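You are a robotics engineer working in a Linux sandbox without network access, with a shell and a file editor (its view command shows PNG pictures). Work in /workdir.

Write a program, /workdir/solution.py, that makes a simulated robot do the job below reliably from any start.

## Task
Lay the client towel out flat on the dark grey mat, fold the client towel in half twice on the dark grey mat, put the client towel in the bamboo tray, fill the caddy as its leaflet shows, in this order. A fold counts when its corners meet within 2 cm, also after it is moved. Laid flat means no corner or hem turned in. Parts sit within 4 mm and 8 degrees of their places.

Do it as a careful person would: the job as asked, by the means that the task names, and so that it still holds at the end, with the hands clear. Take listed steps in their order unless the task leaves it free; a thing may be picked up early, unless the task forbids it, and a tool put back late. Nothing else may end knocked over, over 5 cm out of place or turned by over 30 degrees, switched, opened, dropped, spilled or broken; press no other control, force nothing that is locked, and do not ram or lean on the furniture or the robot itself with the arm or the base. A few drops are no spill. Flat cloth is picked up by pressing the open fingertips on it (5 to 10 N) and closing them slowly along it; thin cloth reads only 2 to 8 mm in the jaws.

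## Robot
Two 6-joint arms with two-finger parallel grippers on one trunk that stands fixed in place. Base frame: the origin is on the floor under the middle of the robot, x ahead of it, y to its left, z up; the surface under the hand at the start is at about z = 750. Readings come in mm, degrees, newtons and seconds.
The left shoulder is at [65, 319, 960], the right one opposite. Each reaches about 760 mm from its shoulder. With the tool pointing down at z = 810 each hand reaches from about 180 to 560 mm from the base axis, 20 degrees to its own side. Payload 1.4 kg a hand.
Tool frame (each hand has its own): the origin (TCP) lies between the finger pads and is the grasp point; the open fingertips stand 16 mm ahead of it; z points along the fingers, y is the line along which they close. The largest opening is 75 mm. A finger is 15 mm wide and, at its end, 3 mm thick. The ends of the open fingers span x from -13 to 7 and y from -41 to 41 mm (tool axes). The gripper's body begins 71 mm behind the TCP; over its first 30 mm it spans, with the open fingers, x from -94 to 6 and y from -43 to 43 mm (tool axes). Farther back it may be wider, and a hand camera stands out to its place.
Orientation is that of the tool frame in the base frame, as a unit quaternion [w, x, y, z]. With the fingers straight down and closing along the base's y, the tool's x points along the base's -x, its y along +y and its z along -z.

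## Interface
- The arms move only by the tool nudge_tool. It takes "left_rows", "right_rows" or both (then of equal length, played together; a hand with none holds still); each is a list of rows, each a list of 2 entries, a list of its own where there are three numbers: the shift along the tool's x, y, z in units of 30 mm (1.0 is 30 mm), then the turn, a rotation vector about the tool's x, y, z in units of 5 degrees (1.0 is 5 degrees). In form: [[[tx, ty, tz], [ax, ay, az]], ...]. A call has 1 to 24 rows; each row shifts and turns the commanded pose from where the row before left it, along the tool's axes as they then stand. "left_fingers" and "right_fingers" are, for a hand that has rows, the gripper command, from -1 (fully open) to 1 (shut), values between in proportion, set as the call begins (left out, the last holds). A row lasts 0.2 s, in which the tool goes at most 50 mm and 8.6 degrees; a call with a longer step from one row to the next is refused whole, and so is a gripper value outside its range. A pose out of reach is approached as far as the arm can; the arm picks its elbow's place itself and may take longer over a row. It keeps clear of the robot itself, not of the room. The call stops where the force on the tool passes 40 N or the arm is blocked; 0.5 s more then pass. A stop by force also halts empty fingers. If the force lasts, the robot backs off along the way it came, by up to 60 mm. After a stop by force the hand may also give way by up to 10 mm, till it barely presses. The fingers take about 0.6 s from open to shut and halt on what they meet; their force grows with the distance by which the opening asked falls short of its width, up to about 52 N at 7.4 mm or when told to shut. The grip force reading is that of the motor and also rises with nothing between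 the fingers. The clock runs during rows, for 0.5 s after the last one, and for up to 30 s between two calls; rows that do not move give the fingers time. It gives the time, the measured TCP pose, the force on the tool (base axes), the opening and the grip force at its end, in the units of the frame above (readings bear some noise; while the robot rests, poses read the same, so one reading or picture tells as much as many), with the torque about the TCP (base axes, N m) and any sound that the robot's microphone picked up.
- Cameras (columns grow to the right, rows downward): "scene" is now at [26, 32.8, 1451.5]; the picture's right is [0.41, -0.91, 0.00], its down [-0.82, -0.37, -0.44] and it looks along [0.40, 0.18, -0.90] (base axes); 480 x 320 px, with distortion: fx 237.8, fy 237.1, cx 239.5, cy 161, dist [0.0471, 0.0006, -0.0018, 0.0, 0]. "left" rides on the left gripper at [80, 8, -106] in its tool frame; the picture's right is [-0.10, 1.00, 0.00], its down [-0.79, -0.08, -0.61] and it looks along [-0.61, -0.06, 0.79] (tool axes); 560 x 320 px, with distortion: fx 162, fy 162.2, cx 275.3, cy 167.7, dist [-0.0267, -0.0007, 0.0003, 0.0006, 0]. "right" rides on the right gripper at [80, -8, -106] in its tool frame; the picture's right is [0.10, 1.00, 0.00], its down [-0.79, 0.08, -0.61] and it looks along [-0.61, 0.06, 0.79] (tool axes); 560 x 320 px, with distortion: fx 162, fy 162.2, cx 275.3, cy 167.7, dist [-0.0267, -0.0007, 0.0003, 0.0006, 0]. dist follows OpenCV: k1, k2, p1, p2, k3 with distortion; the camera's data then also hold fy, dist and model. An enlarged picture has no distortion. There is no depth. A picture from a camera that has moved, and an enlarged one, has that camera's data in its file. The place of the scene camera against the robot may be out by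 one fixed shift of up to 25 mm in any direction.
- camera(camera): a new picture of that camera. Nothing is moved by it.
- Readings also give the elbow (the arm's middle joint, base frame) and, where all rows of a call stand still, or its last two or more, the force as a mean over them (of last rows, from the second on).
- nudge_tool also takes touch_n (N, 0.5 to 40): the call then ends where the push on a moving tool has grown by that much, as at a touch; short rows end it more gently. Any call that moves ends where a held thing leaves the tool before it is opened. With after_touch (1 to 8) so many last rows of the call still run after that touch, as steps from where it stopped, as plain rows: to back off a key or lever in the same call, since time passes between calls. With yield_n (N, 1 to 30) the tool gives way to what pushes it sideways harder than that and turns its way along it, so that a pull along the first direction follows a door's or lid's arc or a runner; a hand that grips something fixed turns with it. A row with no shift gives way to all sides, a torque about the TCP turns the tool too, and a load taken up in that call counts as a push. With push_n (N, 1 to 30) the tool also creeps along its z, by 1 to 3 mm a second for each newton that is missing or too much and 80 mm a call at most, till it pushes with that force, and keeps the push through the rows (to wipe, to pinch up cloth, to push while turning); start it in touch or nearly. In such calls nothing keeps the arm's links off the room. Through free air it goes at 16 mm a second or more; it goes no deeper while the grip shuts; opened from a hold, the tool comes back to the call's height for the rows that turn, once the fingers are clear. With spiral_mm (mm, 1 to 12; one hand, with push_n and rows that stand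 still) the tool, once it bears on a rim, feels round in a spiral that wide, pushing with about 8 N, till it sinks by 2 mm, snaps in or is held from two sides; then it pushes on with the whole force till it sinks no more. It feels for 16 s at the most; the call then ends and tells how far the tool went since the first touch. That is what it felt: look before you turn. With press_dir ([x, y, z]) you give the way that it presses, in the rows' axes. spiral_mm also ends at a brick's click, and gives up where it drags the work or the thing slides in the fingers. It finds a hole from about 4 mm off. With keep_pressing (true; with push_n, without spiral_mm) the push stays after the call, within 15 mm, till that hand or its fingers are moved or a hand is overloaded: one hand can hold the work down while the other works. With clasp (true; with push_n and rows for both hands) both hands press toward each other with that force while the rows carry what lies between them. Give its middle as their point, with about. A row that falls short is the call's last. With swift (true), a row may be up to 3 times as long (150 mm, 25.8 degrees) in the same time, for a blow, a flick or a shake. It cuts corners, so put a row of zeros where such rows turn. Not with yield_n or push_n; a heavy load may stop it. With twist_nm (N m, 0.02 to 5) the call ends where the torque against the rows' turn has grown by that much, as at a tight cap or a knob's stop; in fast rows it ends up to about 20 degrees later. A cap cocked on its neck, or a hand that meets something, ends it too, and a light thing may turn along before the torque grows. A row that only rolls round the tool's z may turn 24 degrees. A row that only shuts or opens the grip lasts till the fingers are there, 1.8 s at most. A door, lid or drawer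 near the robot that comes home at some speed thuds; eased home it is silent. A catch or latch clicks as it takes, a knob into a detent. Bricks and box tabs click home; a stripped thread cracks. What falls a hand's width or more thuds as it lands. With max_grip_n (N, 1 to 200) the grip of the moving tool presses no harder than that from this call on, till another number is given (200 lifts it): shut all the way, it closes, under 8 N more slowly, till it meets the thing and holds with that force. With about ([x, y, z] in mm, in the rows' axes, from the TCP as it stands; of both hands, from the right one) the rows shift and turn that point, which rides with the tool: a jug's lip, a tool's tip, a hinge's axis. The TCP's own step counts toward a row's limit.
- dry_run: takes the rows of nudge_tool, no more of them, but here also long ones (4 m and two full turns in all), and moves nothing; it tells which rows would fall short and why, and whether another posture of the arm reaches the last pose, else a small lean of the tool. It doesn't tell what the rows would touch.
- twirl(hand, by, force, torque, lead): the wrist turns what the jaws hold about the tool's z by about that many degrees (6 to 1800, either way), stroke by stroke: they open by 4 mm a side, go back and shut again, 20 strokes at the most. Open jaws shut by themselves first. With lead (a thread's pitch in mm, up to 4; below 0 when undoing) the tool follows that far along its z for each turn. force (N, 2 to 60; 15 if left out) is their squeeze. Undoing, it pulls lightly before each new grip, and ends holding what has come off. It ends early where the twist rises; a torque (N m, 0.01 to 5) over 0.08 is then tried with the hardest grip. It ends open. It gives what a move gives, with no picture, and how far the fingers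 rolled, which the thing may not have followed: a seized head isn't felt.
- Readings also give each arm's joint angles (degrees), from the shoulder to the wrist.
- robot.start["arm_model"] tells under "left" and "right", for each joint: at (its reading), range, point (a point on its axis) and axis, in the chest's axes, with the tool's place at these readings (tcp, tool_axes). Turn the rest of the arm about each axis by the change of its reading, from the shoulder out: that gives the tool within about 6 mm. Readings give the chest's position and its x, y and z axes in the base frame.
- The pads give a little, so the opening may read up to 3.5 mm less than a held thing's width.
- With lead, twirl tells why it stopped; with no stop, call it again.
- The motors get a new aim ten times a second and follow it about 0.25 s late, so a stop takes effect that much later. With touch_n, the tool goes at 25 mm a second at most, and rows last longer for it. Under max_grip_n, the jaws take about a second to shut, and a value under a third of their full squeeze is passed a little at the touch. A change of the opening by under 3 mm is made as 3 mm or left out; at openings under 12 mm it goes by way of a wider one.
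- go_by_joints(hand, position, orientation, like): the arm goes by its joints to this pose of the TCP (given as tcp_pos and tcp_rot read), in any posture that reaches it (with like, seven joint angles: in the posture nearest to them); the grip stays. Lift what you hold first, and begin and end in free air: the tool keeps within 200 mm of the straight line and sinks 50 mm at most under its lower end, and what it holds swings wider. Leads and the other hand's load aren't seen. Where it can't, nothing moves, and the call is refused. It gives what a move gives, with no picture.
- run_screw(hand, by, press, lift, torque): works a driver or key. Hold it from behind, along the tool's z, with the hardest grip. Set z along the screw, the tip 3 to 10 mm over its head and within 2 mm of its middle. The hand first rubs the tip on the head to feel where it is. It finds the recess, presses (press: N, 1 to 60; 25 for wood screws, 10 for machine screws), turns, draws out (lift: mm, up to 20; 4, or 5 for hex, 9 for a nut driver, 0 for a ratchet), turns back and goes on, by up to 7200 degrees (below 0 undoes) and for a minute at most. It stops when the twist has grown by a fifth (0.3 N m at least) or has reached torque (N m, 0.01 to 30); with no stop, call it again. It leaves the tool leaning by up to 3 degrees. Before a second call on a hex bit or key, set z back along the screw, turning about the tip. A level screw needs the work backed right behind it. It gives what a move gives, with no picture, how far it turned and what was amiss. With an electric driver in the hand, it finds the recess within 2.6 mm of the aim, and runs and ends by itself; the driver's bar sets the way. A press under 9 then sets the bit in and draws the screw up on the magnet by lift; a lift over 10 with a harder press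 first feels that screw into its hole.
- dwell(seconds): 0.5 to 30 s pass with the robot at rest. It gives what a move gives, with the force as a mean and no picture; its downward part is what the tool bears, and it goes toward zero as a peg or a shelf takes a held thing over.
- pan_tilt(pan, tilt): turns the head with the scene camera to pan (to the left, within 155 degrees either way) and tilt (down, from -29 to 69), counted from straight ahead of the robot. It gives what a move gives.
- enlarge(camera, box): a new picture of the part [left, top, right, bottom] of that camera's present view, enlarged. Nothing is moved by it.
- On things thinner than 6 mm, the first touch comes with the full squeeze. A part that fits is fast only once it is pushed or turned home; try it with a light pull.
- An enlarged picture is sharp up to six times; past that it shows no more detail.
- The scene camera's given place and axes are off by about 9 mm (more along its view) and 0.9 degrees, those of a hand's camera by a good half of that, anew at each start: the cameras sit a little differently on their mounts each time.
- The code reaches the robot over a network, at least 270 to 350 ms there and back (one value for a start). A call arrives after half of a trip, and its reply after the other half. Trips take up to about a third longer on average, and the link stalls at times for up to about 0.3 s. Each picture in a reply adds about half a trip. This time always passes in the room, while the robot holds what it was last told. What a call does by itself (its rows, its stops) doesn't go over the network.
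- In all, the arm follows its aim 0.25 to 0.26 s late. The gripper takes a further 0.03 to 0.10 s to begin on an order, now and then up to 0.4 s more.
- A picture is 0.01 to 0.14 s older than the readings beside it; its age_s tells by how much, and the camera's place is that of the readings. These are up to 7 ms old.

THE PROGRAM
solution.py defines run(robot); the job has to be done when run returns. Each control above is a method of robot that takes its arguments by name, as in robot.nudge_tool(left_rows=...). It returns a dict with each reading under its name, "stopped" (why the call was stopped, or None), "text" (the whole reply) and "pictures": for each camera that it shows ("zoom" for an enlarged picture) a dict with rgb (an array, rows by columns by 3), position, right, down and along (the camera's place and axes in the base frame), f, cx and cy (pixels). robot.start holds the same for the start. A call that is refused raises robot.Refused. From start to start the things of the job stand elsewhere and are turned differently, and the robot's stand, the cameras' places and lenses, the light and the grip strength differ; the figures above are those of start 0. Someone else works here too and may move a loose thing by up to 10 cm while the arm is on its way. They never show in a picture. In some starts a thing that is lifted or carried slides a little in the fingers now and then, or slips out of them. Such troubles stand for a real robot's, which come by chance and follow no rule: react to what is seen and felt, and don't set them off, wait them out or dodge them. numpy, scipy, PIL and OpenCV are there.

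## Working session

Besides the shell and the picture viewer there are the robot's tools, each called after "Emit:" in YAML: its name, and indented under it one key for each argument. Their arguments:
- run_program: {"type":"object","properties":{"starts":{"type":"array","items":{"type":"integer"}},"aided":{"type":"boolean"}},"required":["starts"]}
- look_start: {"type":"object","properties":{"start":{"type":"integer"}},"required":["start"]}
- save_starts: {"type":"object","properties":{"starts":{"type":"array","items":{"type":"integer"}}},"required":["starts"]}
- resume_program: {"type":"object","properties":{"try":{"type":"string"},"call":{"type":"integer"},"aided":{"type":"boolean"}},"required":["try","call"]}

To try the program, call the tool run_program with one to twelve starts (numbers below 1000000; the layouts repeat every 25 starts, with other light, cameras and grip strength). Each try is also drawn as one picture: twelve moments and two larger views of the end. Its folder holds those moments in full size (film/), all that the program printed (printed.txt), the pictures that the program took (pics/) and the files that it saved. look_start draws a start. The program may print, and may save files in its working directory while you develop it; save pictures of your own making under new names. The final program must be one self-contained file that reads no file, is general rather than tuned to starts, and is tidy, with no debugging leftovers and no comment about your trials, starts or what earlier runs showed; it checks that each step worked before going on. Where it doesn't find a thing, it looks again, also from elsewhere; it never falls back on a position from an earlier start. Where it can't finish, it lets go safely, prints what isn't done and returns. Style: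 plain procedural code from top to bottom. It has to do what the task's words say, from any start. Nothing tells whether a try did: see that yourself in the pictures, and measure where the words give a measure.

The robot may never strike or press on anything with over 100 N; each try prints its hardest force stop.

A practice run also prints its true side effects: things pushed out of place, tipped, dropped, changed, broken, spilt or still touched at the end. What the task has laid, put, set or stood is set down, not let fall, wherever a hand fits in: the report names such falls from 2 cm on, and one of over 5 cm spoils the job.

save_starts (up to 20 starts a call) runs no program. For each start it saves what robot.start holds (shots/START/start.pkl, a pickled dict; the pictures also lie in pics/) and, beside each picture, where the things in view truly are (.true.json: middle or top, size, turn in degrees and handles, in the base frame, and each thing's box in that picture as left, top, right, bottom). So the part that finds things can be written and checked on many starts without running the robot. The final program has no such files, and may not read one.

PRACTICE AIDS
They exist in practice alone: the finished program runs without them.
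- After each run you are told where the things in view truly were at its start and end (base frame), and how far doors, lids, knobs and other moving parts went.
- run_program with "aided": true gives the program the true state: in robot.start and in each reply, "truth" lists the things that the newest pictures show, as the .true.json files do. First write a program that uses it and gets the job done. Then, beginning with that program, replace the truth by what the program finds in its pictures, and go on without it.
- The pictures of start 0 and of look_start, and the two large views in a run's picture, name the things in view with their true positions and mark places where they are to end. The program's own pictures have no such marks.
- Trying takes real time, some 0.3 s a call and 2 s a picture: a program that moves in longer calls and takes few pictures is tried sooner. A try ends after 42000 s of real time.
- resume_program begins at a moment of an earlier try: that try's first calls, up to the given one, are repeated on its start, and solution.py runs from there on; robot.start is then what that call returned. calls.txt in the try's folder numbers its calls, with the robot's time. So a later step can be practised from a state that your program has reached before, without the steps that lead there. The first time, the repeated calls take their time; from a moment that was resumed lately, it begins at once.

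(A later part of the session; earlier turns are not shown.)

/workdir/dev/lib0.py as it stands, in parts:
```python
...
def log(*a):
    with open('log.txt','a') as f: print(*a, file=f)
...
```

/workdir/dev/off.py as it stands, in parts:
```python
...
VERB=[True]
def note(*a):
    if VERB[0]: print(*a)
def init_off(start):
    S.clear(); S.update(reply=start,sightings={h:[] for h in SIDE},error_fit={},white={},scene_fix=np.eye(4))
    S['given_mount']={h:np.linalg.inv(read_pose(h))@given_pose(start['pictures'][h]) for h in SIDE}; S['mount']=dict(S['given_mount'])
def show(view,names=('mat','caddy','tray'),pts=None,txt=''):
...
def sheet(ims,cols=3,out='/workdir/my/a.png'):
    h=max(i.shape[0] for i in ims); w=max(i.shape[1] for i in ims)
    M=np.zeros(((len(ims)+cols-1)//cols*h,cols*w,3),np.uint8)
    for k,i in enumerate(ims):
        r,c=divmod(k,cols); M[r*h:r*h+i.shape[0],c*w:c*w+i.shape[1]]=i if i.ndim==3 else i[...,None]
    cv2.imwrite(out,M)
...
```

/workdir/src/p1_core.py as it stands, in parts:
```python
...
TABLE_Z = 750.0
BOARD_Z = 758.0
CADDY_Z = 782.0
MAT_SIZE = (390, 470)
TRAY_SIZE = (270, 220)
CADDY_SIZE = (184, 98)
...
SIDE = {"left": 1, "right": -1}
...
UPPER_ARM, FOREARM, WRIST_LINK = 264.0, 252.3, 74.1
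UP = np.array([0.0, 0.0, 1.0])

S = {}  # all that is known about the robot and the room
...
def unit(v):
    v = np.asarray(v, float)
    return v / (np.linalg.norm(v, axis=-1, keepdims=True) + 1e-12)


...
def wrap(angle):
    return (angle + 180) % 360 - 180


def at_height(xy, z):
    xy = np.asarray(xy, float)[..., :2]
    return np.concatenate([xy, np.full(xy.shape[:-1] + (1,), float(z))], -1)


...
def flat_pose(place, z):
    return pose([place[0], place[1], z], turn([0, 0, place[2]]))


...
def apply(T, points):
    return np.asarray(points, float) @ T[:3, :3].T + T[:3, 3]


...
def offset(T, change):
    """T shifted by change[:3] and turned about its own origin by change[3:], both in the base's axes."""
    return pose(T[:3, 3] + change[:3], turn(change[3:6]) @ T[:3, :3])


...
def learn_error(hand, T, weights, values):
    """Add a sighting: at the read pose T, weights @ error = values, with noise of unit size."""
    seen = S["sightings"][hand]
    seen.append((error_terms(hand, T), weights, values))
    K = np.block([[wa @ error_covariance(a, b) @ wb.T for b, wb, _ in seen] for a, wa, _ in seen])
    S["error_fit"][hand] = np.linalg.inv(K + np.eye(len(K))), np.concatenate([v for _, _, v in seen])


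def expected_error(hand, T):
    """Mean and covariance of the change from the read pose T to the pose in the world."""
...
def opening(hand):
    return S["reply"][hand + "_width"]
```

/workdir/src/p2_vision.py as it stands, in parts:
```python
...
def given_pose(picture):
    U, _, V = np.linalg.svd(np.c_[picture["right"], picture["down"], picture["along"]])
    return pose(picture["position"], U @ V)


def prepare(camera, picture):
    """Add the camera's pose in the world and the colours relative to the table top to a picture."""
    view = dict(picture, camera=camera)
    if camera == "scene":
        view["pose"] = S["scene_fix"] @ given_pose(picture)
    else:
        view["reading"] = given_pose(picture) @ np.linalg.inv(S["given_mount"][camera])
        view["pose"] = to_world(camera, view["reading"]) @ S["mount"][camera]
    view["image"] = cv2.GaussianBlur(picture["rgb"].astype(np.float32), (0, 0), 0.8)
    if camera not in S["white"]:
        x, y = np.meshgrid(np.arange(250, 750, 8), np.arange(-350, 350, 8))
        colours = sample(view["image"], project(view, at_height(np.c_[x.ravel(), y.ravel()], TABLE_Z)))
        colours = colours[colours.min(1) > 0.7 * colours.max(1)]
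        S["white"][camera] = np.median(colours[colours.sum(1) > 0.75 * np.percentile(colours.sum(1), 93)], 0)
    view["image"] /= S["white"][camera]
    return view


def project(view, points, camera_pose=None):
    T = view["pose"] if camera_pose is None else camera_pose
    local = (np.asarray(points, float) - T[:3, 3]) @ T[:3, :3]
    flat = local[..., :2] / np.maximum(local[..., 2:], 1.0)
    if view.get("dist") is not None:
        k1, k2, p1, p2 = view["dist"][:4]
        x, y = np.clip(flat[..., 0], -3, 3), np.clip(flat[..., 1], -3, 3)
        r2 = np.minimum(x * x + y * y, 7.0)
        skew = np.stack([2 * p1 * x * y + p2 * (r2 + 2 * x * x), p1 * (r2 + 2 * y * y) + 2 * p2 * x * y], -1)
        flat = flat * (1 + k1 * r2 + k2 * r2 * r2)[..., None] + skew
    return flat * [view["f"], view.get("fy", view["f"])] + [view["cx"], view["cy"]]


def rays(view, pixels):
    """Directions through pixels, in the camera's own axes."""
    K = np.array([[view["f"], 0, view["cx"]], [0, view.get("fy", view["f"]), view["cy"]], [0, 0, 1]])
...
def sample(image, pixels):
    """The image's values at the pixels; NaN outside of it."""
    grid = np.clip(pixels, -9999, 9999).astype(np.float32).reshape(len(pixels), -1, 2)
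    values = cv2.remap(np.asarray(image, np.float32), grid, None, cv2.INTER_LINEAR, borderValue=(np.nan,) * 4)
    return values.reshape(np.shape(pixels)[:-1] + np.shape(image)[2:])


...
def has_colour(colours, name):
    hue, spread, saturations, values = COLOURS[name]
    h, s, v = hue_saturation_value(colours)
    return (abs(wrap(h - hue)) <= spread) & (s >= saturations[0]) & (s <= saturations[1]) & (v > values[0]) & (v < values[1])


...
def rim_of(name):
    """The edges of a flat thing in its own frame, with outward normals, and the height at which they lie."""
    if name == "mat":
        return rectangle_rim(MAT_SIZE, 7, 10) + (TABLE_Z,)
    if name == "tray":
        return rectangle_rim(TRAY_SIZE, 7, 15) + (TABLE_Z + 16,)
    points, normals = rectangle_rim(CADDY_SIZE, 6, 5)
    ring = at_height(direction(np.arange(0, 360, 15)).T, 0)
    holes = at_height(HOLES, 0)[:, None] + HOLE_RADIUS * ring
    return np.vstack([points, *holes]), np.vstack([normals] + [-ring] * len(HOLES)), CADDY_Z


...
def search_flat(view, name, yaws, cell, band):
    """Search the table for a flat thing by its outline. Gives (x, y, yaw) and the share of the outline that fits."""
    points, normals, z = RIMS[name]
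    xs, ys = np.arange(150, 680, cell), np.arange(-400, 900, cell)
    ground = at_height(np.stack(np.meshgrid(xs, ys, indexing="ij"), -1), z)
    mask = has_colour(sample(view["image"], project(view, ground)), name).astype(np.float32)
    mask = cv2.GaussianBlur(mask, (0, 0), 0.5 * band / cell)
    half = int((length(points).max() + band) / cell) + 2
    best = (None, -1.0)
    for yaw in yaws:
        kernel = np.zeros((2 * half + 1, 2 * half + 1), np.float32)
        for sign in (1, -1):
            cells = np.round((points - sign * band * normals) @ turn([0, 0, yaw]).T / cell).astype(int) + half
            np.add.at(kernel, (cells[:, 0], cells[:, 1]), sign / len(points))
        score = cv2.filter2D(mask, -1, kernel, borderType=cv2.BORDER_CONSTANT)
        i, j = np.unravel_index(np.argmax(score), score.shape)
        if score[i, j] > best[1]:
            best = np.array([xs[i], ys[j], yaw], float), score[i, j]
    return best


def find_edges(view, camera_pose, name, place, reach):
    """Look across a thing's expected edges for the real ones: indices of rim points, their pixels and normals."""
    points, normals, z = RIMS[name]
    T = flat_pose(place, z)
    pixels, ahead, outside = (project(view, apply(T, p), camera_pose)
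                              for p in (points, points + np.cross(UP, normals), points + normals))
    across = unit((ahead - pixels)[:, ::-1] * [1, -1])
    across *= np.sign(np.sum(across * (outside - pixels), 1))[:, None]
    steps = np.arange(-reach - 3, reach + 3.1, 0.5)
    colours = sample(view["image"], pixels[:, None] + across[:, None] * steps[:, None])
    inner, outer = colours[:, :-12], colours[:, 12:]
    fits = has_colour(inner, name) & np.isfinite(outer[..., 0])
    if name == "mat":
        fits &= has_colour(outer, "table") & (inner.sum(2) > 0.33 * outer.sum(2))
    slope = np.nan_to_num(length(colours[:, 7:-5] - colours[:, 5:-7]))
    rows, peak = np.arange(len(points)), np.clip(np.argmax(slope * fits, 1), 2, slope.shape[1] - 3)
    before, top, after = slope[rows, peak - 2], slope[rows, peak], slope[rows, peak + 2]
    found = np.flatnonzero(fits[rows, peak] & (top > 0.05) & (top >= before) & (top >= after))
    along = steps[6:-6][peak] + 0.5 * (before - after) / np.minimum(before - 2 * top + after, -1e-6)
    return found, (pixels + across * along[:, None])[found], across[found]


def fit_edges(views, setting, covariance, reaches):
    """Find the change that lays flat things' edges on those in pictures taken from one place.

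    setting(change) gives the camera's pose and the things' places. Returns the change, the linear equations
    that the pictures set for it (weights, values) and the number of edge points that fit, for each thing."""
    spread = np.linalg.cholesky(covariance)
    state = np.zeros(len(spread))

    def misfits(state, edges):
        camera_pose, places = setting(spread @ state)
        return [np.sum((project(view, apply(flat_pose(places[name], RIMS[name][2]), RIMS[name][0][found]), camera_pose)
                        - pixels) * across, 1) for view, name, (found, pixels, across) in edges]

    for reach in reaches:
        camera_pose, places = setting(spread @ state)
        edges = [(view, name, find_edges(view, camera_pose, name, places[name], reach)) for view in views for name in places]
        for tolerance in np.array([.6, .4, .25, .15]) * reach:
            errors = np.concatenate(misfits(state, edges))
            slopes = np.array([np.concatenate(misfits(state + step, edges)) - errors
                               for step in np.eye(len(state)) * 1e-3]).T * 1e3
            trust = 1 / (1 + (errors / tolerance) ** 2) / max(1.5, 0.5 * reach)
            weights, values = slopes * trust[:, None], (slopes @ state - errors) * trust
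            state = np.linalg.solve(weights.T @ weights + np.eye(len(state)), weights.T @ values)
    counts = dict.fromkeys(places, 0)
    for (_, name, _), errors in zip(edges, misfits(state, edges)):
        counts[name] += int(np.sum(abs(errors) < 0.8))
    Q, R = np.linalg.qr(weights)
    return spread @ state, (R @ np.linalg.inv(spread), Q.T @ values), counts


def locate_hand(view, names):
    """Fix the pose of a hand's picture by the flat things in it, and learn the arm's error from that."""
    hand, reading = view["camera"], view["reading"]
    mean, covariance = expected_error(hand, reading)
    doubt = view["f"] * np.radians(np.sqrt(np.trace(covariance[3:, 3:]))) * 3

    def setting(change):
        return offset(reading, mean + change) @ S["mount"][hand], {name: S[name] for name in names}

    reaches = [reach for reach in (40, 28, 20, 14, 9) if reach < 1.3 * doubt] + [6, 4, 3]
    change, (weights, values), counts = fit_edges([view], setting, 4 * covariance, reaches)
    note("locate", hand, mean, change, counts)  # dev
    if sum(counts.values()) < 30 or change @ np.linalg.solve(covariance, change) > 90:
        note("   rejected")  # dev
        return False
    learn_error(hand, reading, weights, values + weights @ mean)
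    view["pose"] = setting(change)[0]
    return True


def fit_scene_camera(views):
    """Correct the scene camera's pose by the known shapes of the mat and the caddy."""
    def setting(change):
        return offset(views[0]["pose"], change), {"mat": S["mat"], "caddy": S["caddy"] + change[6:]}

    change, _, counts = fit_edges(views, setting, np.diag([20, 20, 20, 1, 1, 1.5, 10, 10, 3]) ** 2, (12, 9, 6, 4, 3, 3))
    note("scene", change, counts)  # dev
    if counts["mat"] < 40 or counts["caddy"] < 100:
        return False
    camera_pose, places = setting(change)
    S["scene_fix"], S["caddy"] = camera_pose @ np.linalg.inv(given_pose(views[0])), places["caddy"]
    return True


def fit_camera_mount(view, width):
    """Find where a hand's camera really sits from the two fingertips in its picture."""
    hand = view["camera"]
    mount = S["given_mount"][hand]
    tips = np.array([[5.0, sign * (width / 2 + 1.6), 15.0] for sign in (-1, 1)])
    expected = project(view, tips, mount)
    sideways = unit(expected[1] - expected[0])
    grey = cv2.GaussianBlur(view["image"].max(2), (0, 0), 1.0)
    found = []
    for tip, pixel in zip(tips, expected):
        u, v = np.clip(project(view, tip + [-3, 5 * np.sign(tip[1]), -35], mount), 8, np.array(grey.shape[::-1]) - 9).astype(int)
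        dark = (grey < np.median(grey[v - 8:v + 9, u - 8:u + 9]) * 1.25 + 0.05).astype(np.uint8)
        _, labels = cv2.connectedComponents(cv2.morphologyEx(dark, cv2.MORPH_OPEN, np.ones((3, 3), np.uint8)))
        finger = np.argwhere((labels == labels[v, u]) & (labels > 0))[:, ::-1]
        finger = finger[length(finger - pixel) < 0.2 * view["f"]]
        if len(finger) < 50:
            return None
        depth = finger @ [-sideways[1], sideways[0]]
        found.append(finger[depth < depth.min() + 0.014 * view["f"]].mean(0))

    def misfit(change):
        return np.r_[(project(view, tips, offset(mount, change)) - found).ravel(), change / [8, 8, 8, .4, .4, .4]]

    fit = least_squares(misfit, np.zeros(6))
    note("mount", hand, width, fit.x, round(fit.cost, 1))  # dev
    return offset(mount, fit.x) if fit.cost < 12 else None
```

View /workdir/my/a.png

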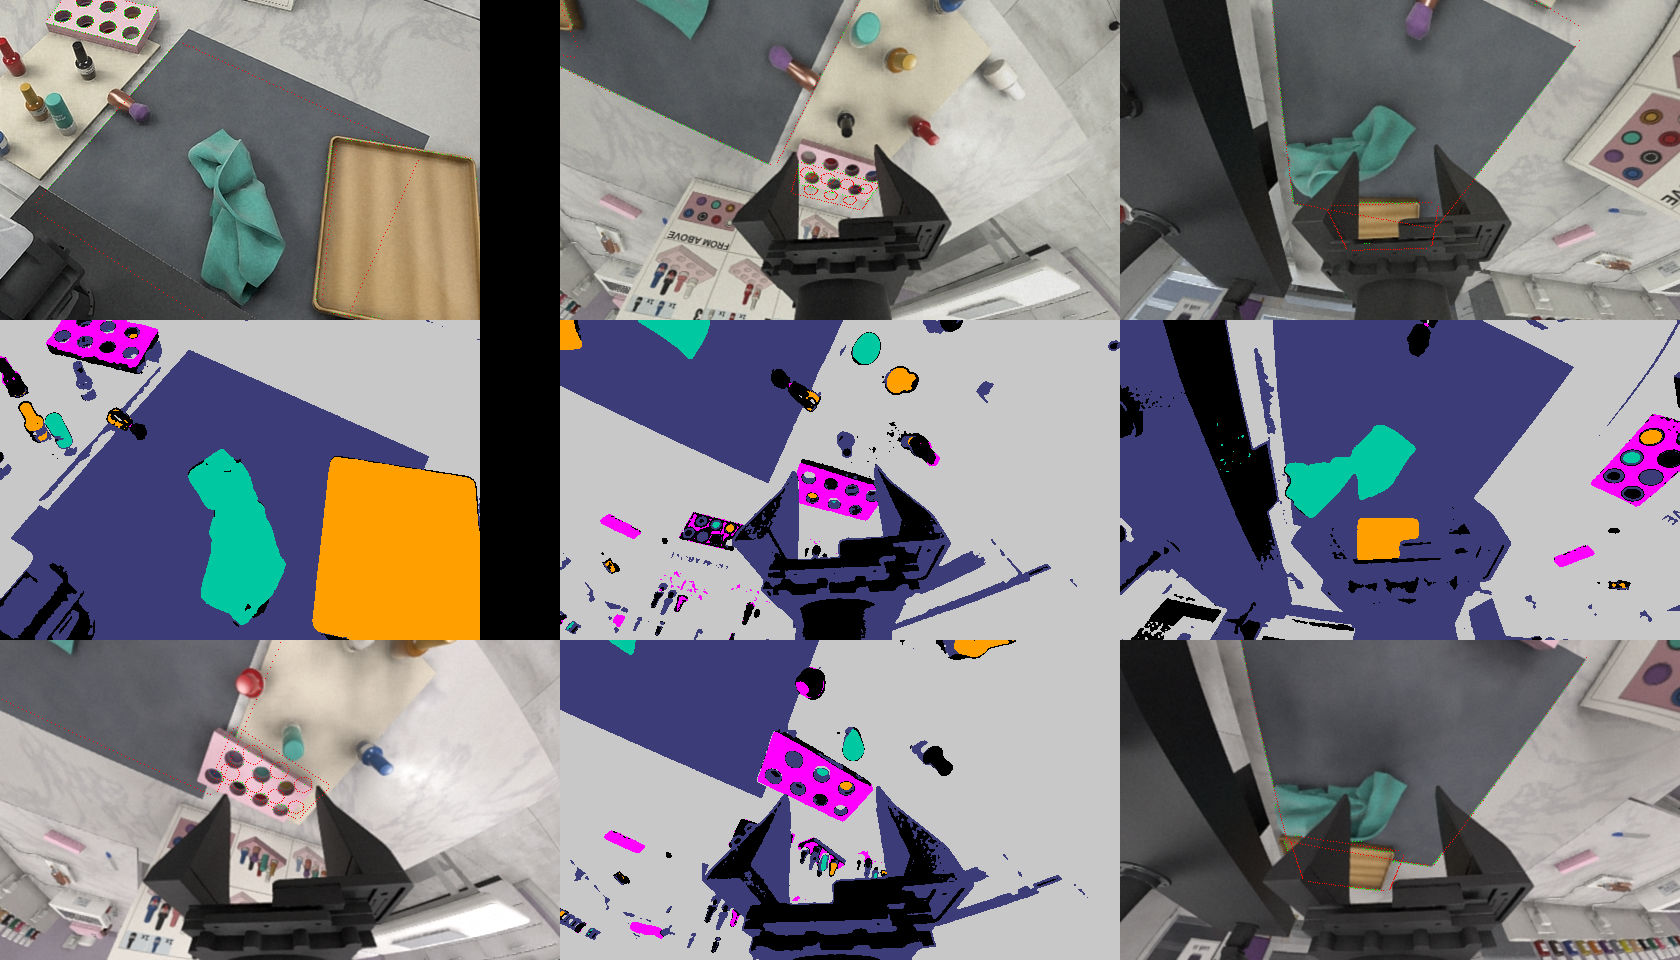

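```bash
cd /workdir; python3 - <<'E'
s=open('src/p2_vision.py').read()
s=s.replace('''    view["image"] /= S["white"][camera]
    return view
''','''    view["image"] /= S["white"][camera]
    view["bare"] = view["image"].copy()
    if camera != "scene":
        view["image"][gripper_mask(view)] = np.nan
    return view


def gripper_mask(view):
    """The pixels of a hand's picture that its own gripper covers."""
    half = opening(view["camera"]) / 2
    parts = [[[x, y, z] for x, z in ((10, -69), (10, -110), (-94, -69), (-94, -170)) for y in (-46, 46)]]
    for sign in (1, -1):
        parts += [[[x, sign * (half + y), z] for z, back, thick in FINGER[k:k + 2] for x in (7.5, back) for y in (-1.5, thick + 1.5)]
                  for k in range(len(FINGER) - 1)]
    mask = np.zeros(view["rgb"].shape[:2], np.uint8)
    for part in parts:
        cv2.fillConvexPoly(mask, cv2.convexHull(project(view, part, S["mount"][view["camera"]]).astype(np.int32)), 1)
    return cv2.dilate(mask, np.ones((3, 3), np.uint8)) > 0
''')
s=s.replace('view["image"].max(2), (0, 0), 1.0)','view["bare"].max(2), (0, 0), 1.0)')
s=s.replace('borderType=cv2.BORDER_CONSTANT','borderType=cv2.BORDER_REPLICATE')
s=s.replace('(TABLE_Z + 16,)','(TRAY_Z,)')
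s=s.replace('''        fits &= has_colour(outer, "table") & (inner.sum(2) > 0.33 * outer.sum(2))
''','''        fits &= has_colour(outer, "table")
        if view["camera"] != "scene":  # the side next to the board is too easily mixed up with the board's edge
            fits &= (normals @ T[:3, :3].T @ unit(at_height(S["caddy"] - place, 0)) < 0.7)[:, None]
    if name == "tray":  # its near sides show their walls
        fits &= (np.sum(normals * (apply(np.linalg.inv(T), camera_pose[:3, 3]) - points), 1) < 0)[:, None]
        fits &= ~has_colour(outer, "tray")
''')
s=s[:s.index('def locate_hand')]+'''def match_regions(view, mean, covariance):
    """Roughly find the arm's error: the table's regions must fall on pixels of their own colour."""
    hand, spread = view["camera"], np.linalg.cholesky(covariance)
    masks = {name: has_colour(view["image"], name) for name in S["regions"]}
    known = np.any(list(masks.values()), 0)
    gaps = {name: cv2.distanceTransform((known & ~mask).astype(np.uint8), cv2.DIST_L2, 5) for name, mask in masks.items()}

    def misfit(state):
        camera_pose = offset(view["reading"], mean + spread @ state) @ S["mount"][hand]
        return np.concatenate([state] + [np.nan_to_num(sample(gaps[name], project(view, points, camera_pose)))
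                                         for name, points in S["regions"].items()])

    state = np.zeros(6)
    for tolerance in np.geomspace(25, 2, 30):
        errors = misfit(state)
        slopes = np.array([np.clip(misfit(state + step) - misfit(state - step), -4, 4) for step in np.eye(6) * 0.05]).T * 10
        trust = 1 / (1 + (errors / tolerance) ** 2)
        state -= np.linalg.lstsq(slopes * trust[:, None], errors * trust, rcond=None)[0]
    return spread @ state


def locate_hand(views, names=("mat", "tray", "caddy")):
    """Fix the pose of a hand's pictures by the flat things in them, and learn the arm's error from that."""
    hand, reading = views[0]["camera"], views[0]["reading"]
    mean, covariance = expected_error(hand, reading)
    rough = match_regions(views[0], mean, covariance) if np.trace(covariance[:3, :3]) > 50 else np.zeros(6)

    def setting(change):
        return offset(reading, mean + change) @ S["mount"][hand], {name: S[name] for name in names}

    change, (weights, values), counts = fit_edges(views, setting, 4 * covariance, (7, 5, 4, 3), rough)
    note("locate", hand, mean, rough, change, counts, int(change @ np.linalg.solve(covariance, change)))  # dev
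    if sum(counts.values()) < 30 or change @ np.linalg.solve(covariance, change) > 60:
        note("   rejected")  # dev
        return False
    learn_error(hand, reading, weights, values + weights @ mean)
    for view in views:
        view["pose"] = setting(change)[0]
    return True


'''+s[s.index('def fit_scene_camera'):]
s=s.replace('def fit_edges(views, setting, covariance, reaches):','def fit_edges(views, setting, covariance, reaches, start=None):')
s=s.replace('state = np.zeros(len(spread))\n','state = np.zeros(len(spread)) if start is None else np.linalg.solve(spread, start)\n')
s=s[:s.index('def fit_scene_camera')]+'''def fit_scene_camera(views):
    """Correct the scene camera's pose by the known shapes of the mat, the caddy and the tray."""
    def setting(change):
        return offset(views[0]["pose"], change), {"mat": S["mat"], "caddy": S["caddy"] + change[6:9], "tray": S["tray"] + change[9:]}

    doubts = np.diag([20, 20, 20, 1, 1, 1.5, 10, 10, 3, 10, 10, 3])
    change, _, counts = fit_edges(views, setting, doubts ** 2, (12, 9, 6, 4, 3, 3))
    note("scene", change, counts)  # dev
    if counts["mat"] < 50 or counts["caddy"] < 100 or counts["tray"] < 25:
        return False
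    camera_pose, places = setting(change)
    S.update(places, scene_fix=camera_pose @ np.linalg.inv(given_pose(views[0])))
    for view in views:
        view["pose"] = camera_pose
    return True


def map_regions(view):
    """Keep points of the mat, the bare table, the tray and the caddy, as the scene camera sees them."""
    S["regions"] = {}
    for name, around, size, z, spacing in (("mat", "mat", MAT_SIZE, TABLE_Z, 16), ("tray", "tray", TRAY_SIZE, TRAY_Z, 12),
                                           ("table", "mat", np.add(MAT_SIZE, 56), TABLE_Z, 8),
                                           ("caddy", "caddy", CADDY_SIZE, CADDY_Z, 6)):
        x, y = np.meshgrid(*(np.linspace(3 - side / 2, side / 2 - 3, int(side / spacing)) for side in size))
        points = apply(flat_pose(S[around], z), at_height(np.c_[x.ravel(), y.ravel()], 0))
        S["regions"][name] = points[has_colour(sample(view["image"], project(view, points)), name)]


'''+s[s.index('def fit_camera_mount'):]
open('src/p2_vision.py','w').write(s)
s=open('src/p1_core.py').read()
s=s.replace('CADDY_Z = 782.0','TRAY_Z = 770.0\nCADDY_Z = 782.0')
s=s.replace('UP = np.array','FINGER = ((16, -8, 3), (-15, -30, 9), (-42, -52, 18), (-71, -94, 30))  # along the tool: z, rear edge x, thickness\nUP = np.array')
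open('src/p1_core.py','w').write(s)
E
cat > dev/t1.py <<'E'
exec(open('/workdir/dev/off.py').read())
IM=[]
for st in map(int,sys.argv[1:]):
    print('=====',st); t0=time.time()
    L=pickle.load(open(f'runs/009_start{st}/log.pkl','rb'))[1:]
    init_off(pickle.load(open(f'shots/{st}/start.pkl','rb')))
    v=prepare('scene',L[0]['pic'])
    S['mat'],a=search_flat(v,'mat',np.arange(-10,11,1.),3,8); S['tray'],b=search_flat(v,'tray',np.arange(-90,90,3.),3,6); S['caddy'],c=search_flat(v,'caddy',np.arange(-180,180,4.),2.5,5)
    print(S['mat'],S['tray'],S['caddy'],np.array([a,b,c])*100)
    fit_scene_camera([prepare('scene',L[i]['pic']) for i in (1,2,3)]); map_regions(prepare('scene',L[0]['pic']))
    tr={t['name']:t for e in L for t in e['truth']}
    G=flat_pose(tr['dark grey mat']['top'][:2]+[0],0)@np.linalg.inv(flat_pose(S['mat'],0))
    print('caddy err',apply(G,at_height(S['caddy'],770))-tr['manicure caddy']['centre'],wrap(S['caddy'][2]-S['mat'][2]-tr['manicure caddy']['yaw']).round(1),'tray',apply(G,at_height(S['tray'],760))-tr['bamboo tray']['centre'])
    for h in SIDE:
        E=[e for e in L if e['cam'].startswith(h)]
        prepare(h,E[1]['pic'])
        for e in E[::-1]:
            if e['tag'] in('f75','f22'):
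                VERB[0]=False; m=fit_camera_mount(prepare(h,e['pic']),e['r'][h+'_width']); VERB[0]=True
                if m is not None: S['mount'][h]=m
        for e in E:
            if e['tag']=='sweep':
                v=prepare(h,e['pic']); locate_hand([v]); IM.append(show(v))
sheet([IM[i] for i in (0,1,3,5,6,8)])
E
python3 dev/t1.py 19 8 10 17
```

```text
===== 19
[372. 224.   1.] [312. -64.   3.] [445.  537.5 -92. ] [38.9 88.7 78.8]
scene [ 5.9 -8.4 -8.6  0.9  0.2  0.2  2.7  2.2  1.3 -2.3  4.4  0.9] {'mat': 126, 'caddy': 494, 'tray': 58}
caddy err [-0.8 -0.6  0. ] 0.3 tray [-4.3  0.5  0. ]
locate left [0. 0. 0. 0. 0. 0.] [-11.4 -21.5   4.9  -1.5  -0.8   1.2] [-15.  -23.    0.5  -1.4  -2.4   0.8] {'mat': 52, 'tray': 0, 'caddy': 236} 3
locate left [-17.7 -24.1  -0.2  -2.3  -1.1   0.8] [ 4.1 -4.8  2.6  0.3 -0.8 -0. ] [ 8.9 -3.9  3.1  0.1 -0.  -0.1] {'mat': 72, 'tray': 57, 'caddy': 224} 1
locate left [-10.1 -26.3   2.1  -2.2  -0.8   0.8] [0. 0. 0. 0. 0. 0.] [-0.9 -0.7 -0.6  0.2 -0.7  0.1] {'mat': 75, 'tray': 26, 'caddy': 2} 1
locate left [ -8.6 -28.2   5.8  -2.7  -0.8   0.8] [0. 0. 0. 0. 0. 0.] [ 0.7  2.1 -2.3  0.5  0.2  0.1] {'mat': 93, 'tray': 8, 'caddy': 0} 1
locate left [ -9.2 -22.4   3.4  -1.9  -0.9   0.5] [0. 0. 0. 0. 0. 0.] [-1.8 -1.2 -0.7  0.1 -0.1 -0.3] {'mat': 80, 'tray': 23, 'caddy': 111} 1
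locate right [0. 0. 0. 0. 0. 0.] [  0.2 -31.6  -5.   -3.1  -4.1   3.1] [ 12.9 -31.4   8.9  -3.7  -1.    3.4] {'mat': 94, 'tray': 37, 'caddy': 26} 5
locate right [ 13.9 -30.8   7.4  -3.8  -1.9   3. ] [0. 0. 0. 0. 0. 0.] [-10.    0.6  -1.3   0.8  -0.7  -0.2] {'mat': 87, 'tray': 64, 'caddy': 19} 6
locate right [  5.7 -27.5   5.5  -3.   -2.5   2.1] [0. 0. 0. 0. 0. 0.] [-2.8 -2.4 -2.9 -0.6  0.2  0.3] {'mat': 56, 'tray': 35, 'caddy': 31} 2
locate right [  1.2 -24.5   2.9  -3.5  -1.4   1.8] [0. 0. 0. 0. 0. 0.] [-0.9  3.  -1.8  0.3  0.9 -0.1] {'mat': 65, 'tray': 0, 'caddy': 26} 5
===== 8
[384. 251.   1.] [399.  -7.  21.] [495. 630. 104.] [41.3 83.1 68.4]
scene [ 15.7   6.6 -15.6   0.4   0.5  -0.1   0.1  -4.   -0.5  -1.9  10.1  -0.4] {'mat': 150, 'caddy': 468, 'tray': 65}
caddy err [-0.4 -0.   0. ] -0.5 tray [-5.2 -0.1  0. ]
locate left [0. 0. 0. 0. 0. 0.] [ 7.3 -2.3  6.6 -2.8  3.4  2.9] [ 0.2 -4.3  3.6 -2.7  1.5  2.7] {'mat': 57, 'tray': 3, 'caddy': 200} 1
locate left [-0.9 -1.4  5.2 -1.3  2.6  2.6] [ 1.1  3.5 -2.8  1.  -1.   0.3] [ 3.5  1.7 -2.2  1.1 -0.4  0.4] {'mat': 101, 'tray': 41, 'caddy': 206} 2
locate left [ 0.8  3.8  2.6 -0.   2.2  3. ] [0. 0. 0. 0. 0. 0.] [-2.2 -3.5 -0.4  0.2 -0.4  0.3] {'mat': 72, 'tray': 0, 'caddy': 0} 2
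locate left [7.2 4.8 2.7 0.3 1.8 3. ] [0. 0. 0. 0. 0. 0.] [ 0.5 -2.3 -1.6  0.5  0.3  0.2] {'mat': 74, 'tray': 30, 'caddy': 0} 2
locate left [ 3.1  4.   1.4 -0.3  2.2  2.9] [0. 0. 0. 0. 0. 0.] [-3.  -1.  -0.1  0.  -0.1  0. ] {'mat': 65, 'tray': 30, 'caddy': 184} 1
locate right [0. 0. 0. 0. 0. 0.] [ 1.6  5.6 -0.7  2.4 -1.2 -0. ] [10.5  9.5 11.7  1.5  0.8 -0. ] {'mat': 93, 'tray': 30, 'caddy': 44} 1
locate right [ 9.4  9.3 12.2  1.3  1.   0.1] [0. 0. 0. 0. 0. 0.] [-9.9 -3.4 -8.4  0.3 -0.8 -0.1] {'mat': 81, 'tray': 41, 'caddy': 9} 9
locate right [1.2 6.6 7.5 1.3 0.8 0.4] [0. 0. 0. 0. 0. 0.] [ 1.4  0.5 -4.9  0.6 -0.3  0. ] {'mat': 67, 'tray': 19, 'caddy': 9} 5
locate right [3.1 7.8 4.1 1.8 0.2 0.6] [0. 0. 0. 0. 0. 0.] [-7.8 -0.1 -1.2  0.1 -1.2  0.1] {'mat': 81, 'tray': 18, 'caddy': 30} 15
===== 10
[387. 263.  -1.] [399. -61. -21.] [472.5 547.5  88. ] [46.5 91.5 81.7]
scene [-5.4 11.   1.4 -0.4 -0.1 -0.6 -0.1 -2.3 -1.6 -3.8  1.8  0.2] {'mat': 124, 'caddy': 499, 'tray': 105}
caddy err [-0.5  0.6  0. ] 0.4 tray [-4.2  1.   0. ]
locate left [0. 0. 0. 0. 0. 0.] [14.  25.4  0.4 -1.7 -2.1 -4.5] [ 8.5 18.4  2.2 -0.3 -3.1 -3.6] {'mat': 53, 'tray': 0, 'caddy': 243} 3
locate left [ 6.  13.   2.3 -1.8 -2.6 -3.4] [ 1.2  2.1 -0.3  0.   0.3 -0.4] [ 1.3  1.9 -0.3 -0.1  0.4 -0.5] {'mat': 84, 'tray': 49, 'caddy': 203} 0
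locate left [ 9.2 11.6  2.2 -2.  -1.9 -3.8] [0. 0. 0. 0. 0. 0.] [ 0.3 -1.  -0.3  0.2 -0.6  0.2] {'mat': 63, 'tray': 0, 'caddy': 17} 0
locate left [ 1.3  9.   5.5 -2.7 -1.7 -3.7] [0. 0. 0. 0. 0. 0.] [ 0.3  2.3 -2.   0.2  0.2  0.1] {'mat': 88, 'tray': 14, 'caddy': 2} 1
locate left [ 6.1 11.7  4.5 -1.3 -1.9 -3.9] [0. 0. 0. 0. 0. 0.] [-1.9 -0.4 -0.8  0.3 -0.  -0.3] {'mat': 75, 'tray': 28, 'caddy': 2} 2
locate right [0. 0. 0. 0. 0. 0.] [-9.4 19.  -4.3  1.  -1.3 -2.3] [ 1.7 16.4 11.5  0.   0.5 -1.6] {'mat': 74, 'tray': 64, 'caddy': 135} 1
locate right [ 2.2 16.  11.2  0.1  0.5 -1.6] [0. 0. 0. 0. 0. 0.] [ 0.9  1.6 -6.3 -0.1  1.   0. ] {'mat': 92, 'tray': 46, 'caddy': 70} 7
locate right [ 4.5 14.6  6.  -0.3  1.1 -1.1] [0. 0. 0. 0. 0. 0.] [-2.4 -3.  -6.6  0.7 -0.3  0.2] {'mat': 82, 'tray': 2, 'caddy': 45} 14
locate right [ 3.3 11.4  0.2  0.4  0.8 -0.7] [0. 0. 0. 0. 0. 0.] [-3.5 -2.  -1.2  0.4 -0.3 -0. ] {'mat': 96, 'tray': 0, 'caddy': 91} 6
===== 17
[360. 236.  -1.] [351. -82.  24.] [410.  537.5  92. ] [51.8 92.4 81.2]
scene [-9.   1.6 -7.4  0.2 -0.6 -0.5  2.5 -0.8 -2.6 -6.1  3.5 -2.8] {'mat': 142, 'caddy': 498, 'tray': 53}
caddy err [-0.7 -0.4  0. ] 0.4 tray [-3.6  2.3  0. ]
locate left [0. 0. 0. 0. 0. 0.] [-11.3 -17.5  -0.9  -1.7  -0.1   3.8] [-13.9 -19.    1.3  -1.6  -0.5   3.7] {'mat': 49, 'tray': 0, 'caddy': 243} 3
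locate left [-12.7 -18.8   1.2  -1.4   0.6   3.5] [-9.3  4.5 -0.4  0.5 -0.7 -0. ] [-8.4  4.1  0.3  0.7 -0.3  0. ] {'mat': 106, 'tray': 61, 'caddy': 212} 1
locate left [-23.5 -12.    1.7  -0.7   0.6   3.6] [0. 0. 0. 0. 0. 0.] [ 0.4 -1.  -0.3 -0.2 -0.1  0.2] {'mat': 105, 'tray': 0, 'caddy': 16} 0
locate left [-18.7 -10.9   2.8  -0.3   0.7   3.6] [0. 0. 0. 0. 0. 0.] [-1.3 -0.1 -1.5  0.3  0.   0.1] {'mat': 104, 'tray': 11, 'caddy': 13} 0
locate left [-20.7 -13.2   1.5  -1.4   0.5   3.4] [0. 0. 0. 0. 0. 0.] [-2.4 -2.6 -0.3 -0.   0.1 -0.3] {'mat': 76, 'tray': 5, 'caddy': 114} 2
locate right [0. 0. 0. 0. 0. 0.] [ -8.5  -3.8 -32.3  -0.8  -0.2  -1.7] [-10.8  -3.6 -28.8  -1.2  -1.   -1.8] {'mat': 72, 'tray': 52, 'caddy': 178} 2
locate right [ -9.   -3.1 -29.7  -0.8  -1.   -1.9] [0. 0. 0. 0. 0. 0.] [ 6.5 -2.2 -0.7 -0.6  0.4  0.3] {'mat': 60, 'tray': 53, 'caddy': 128} 3
locate right [ -4.1  -5.1 -30.7  -1.   -0.3  -1.7] [0. 0. 0. 0. 0. 0.] [-2.1  0.2 -0.3 -0.1  0.2  0.3] {'mat': 13, 'tray': 0, 'caddy': 23} 0
locate right [ -4.6  -7.3 -30.2  -1.1  -0.3  -1.4] [0. 0. 0. 0. 0. 0.] [-2.5 -0.5  5.1  0.3 -0.5  0.4] {'mat': 62, 'tray': 0, 'caddy': 56} 7
```

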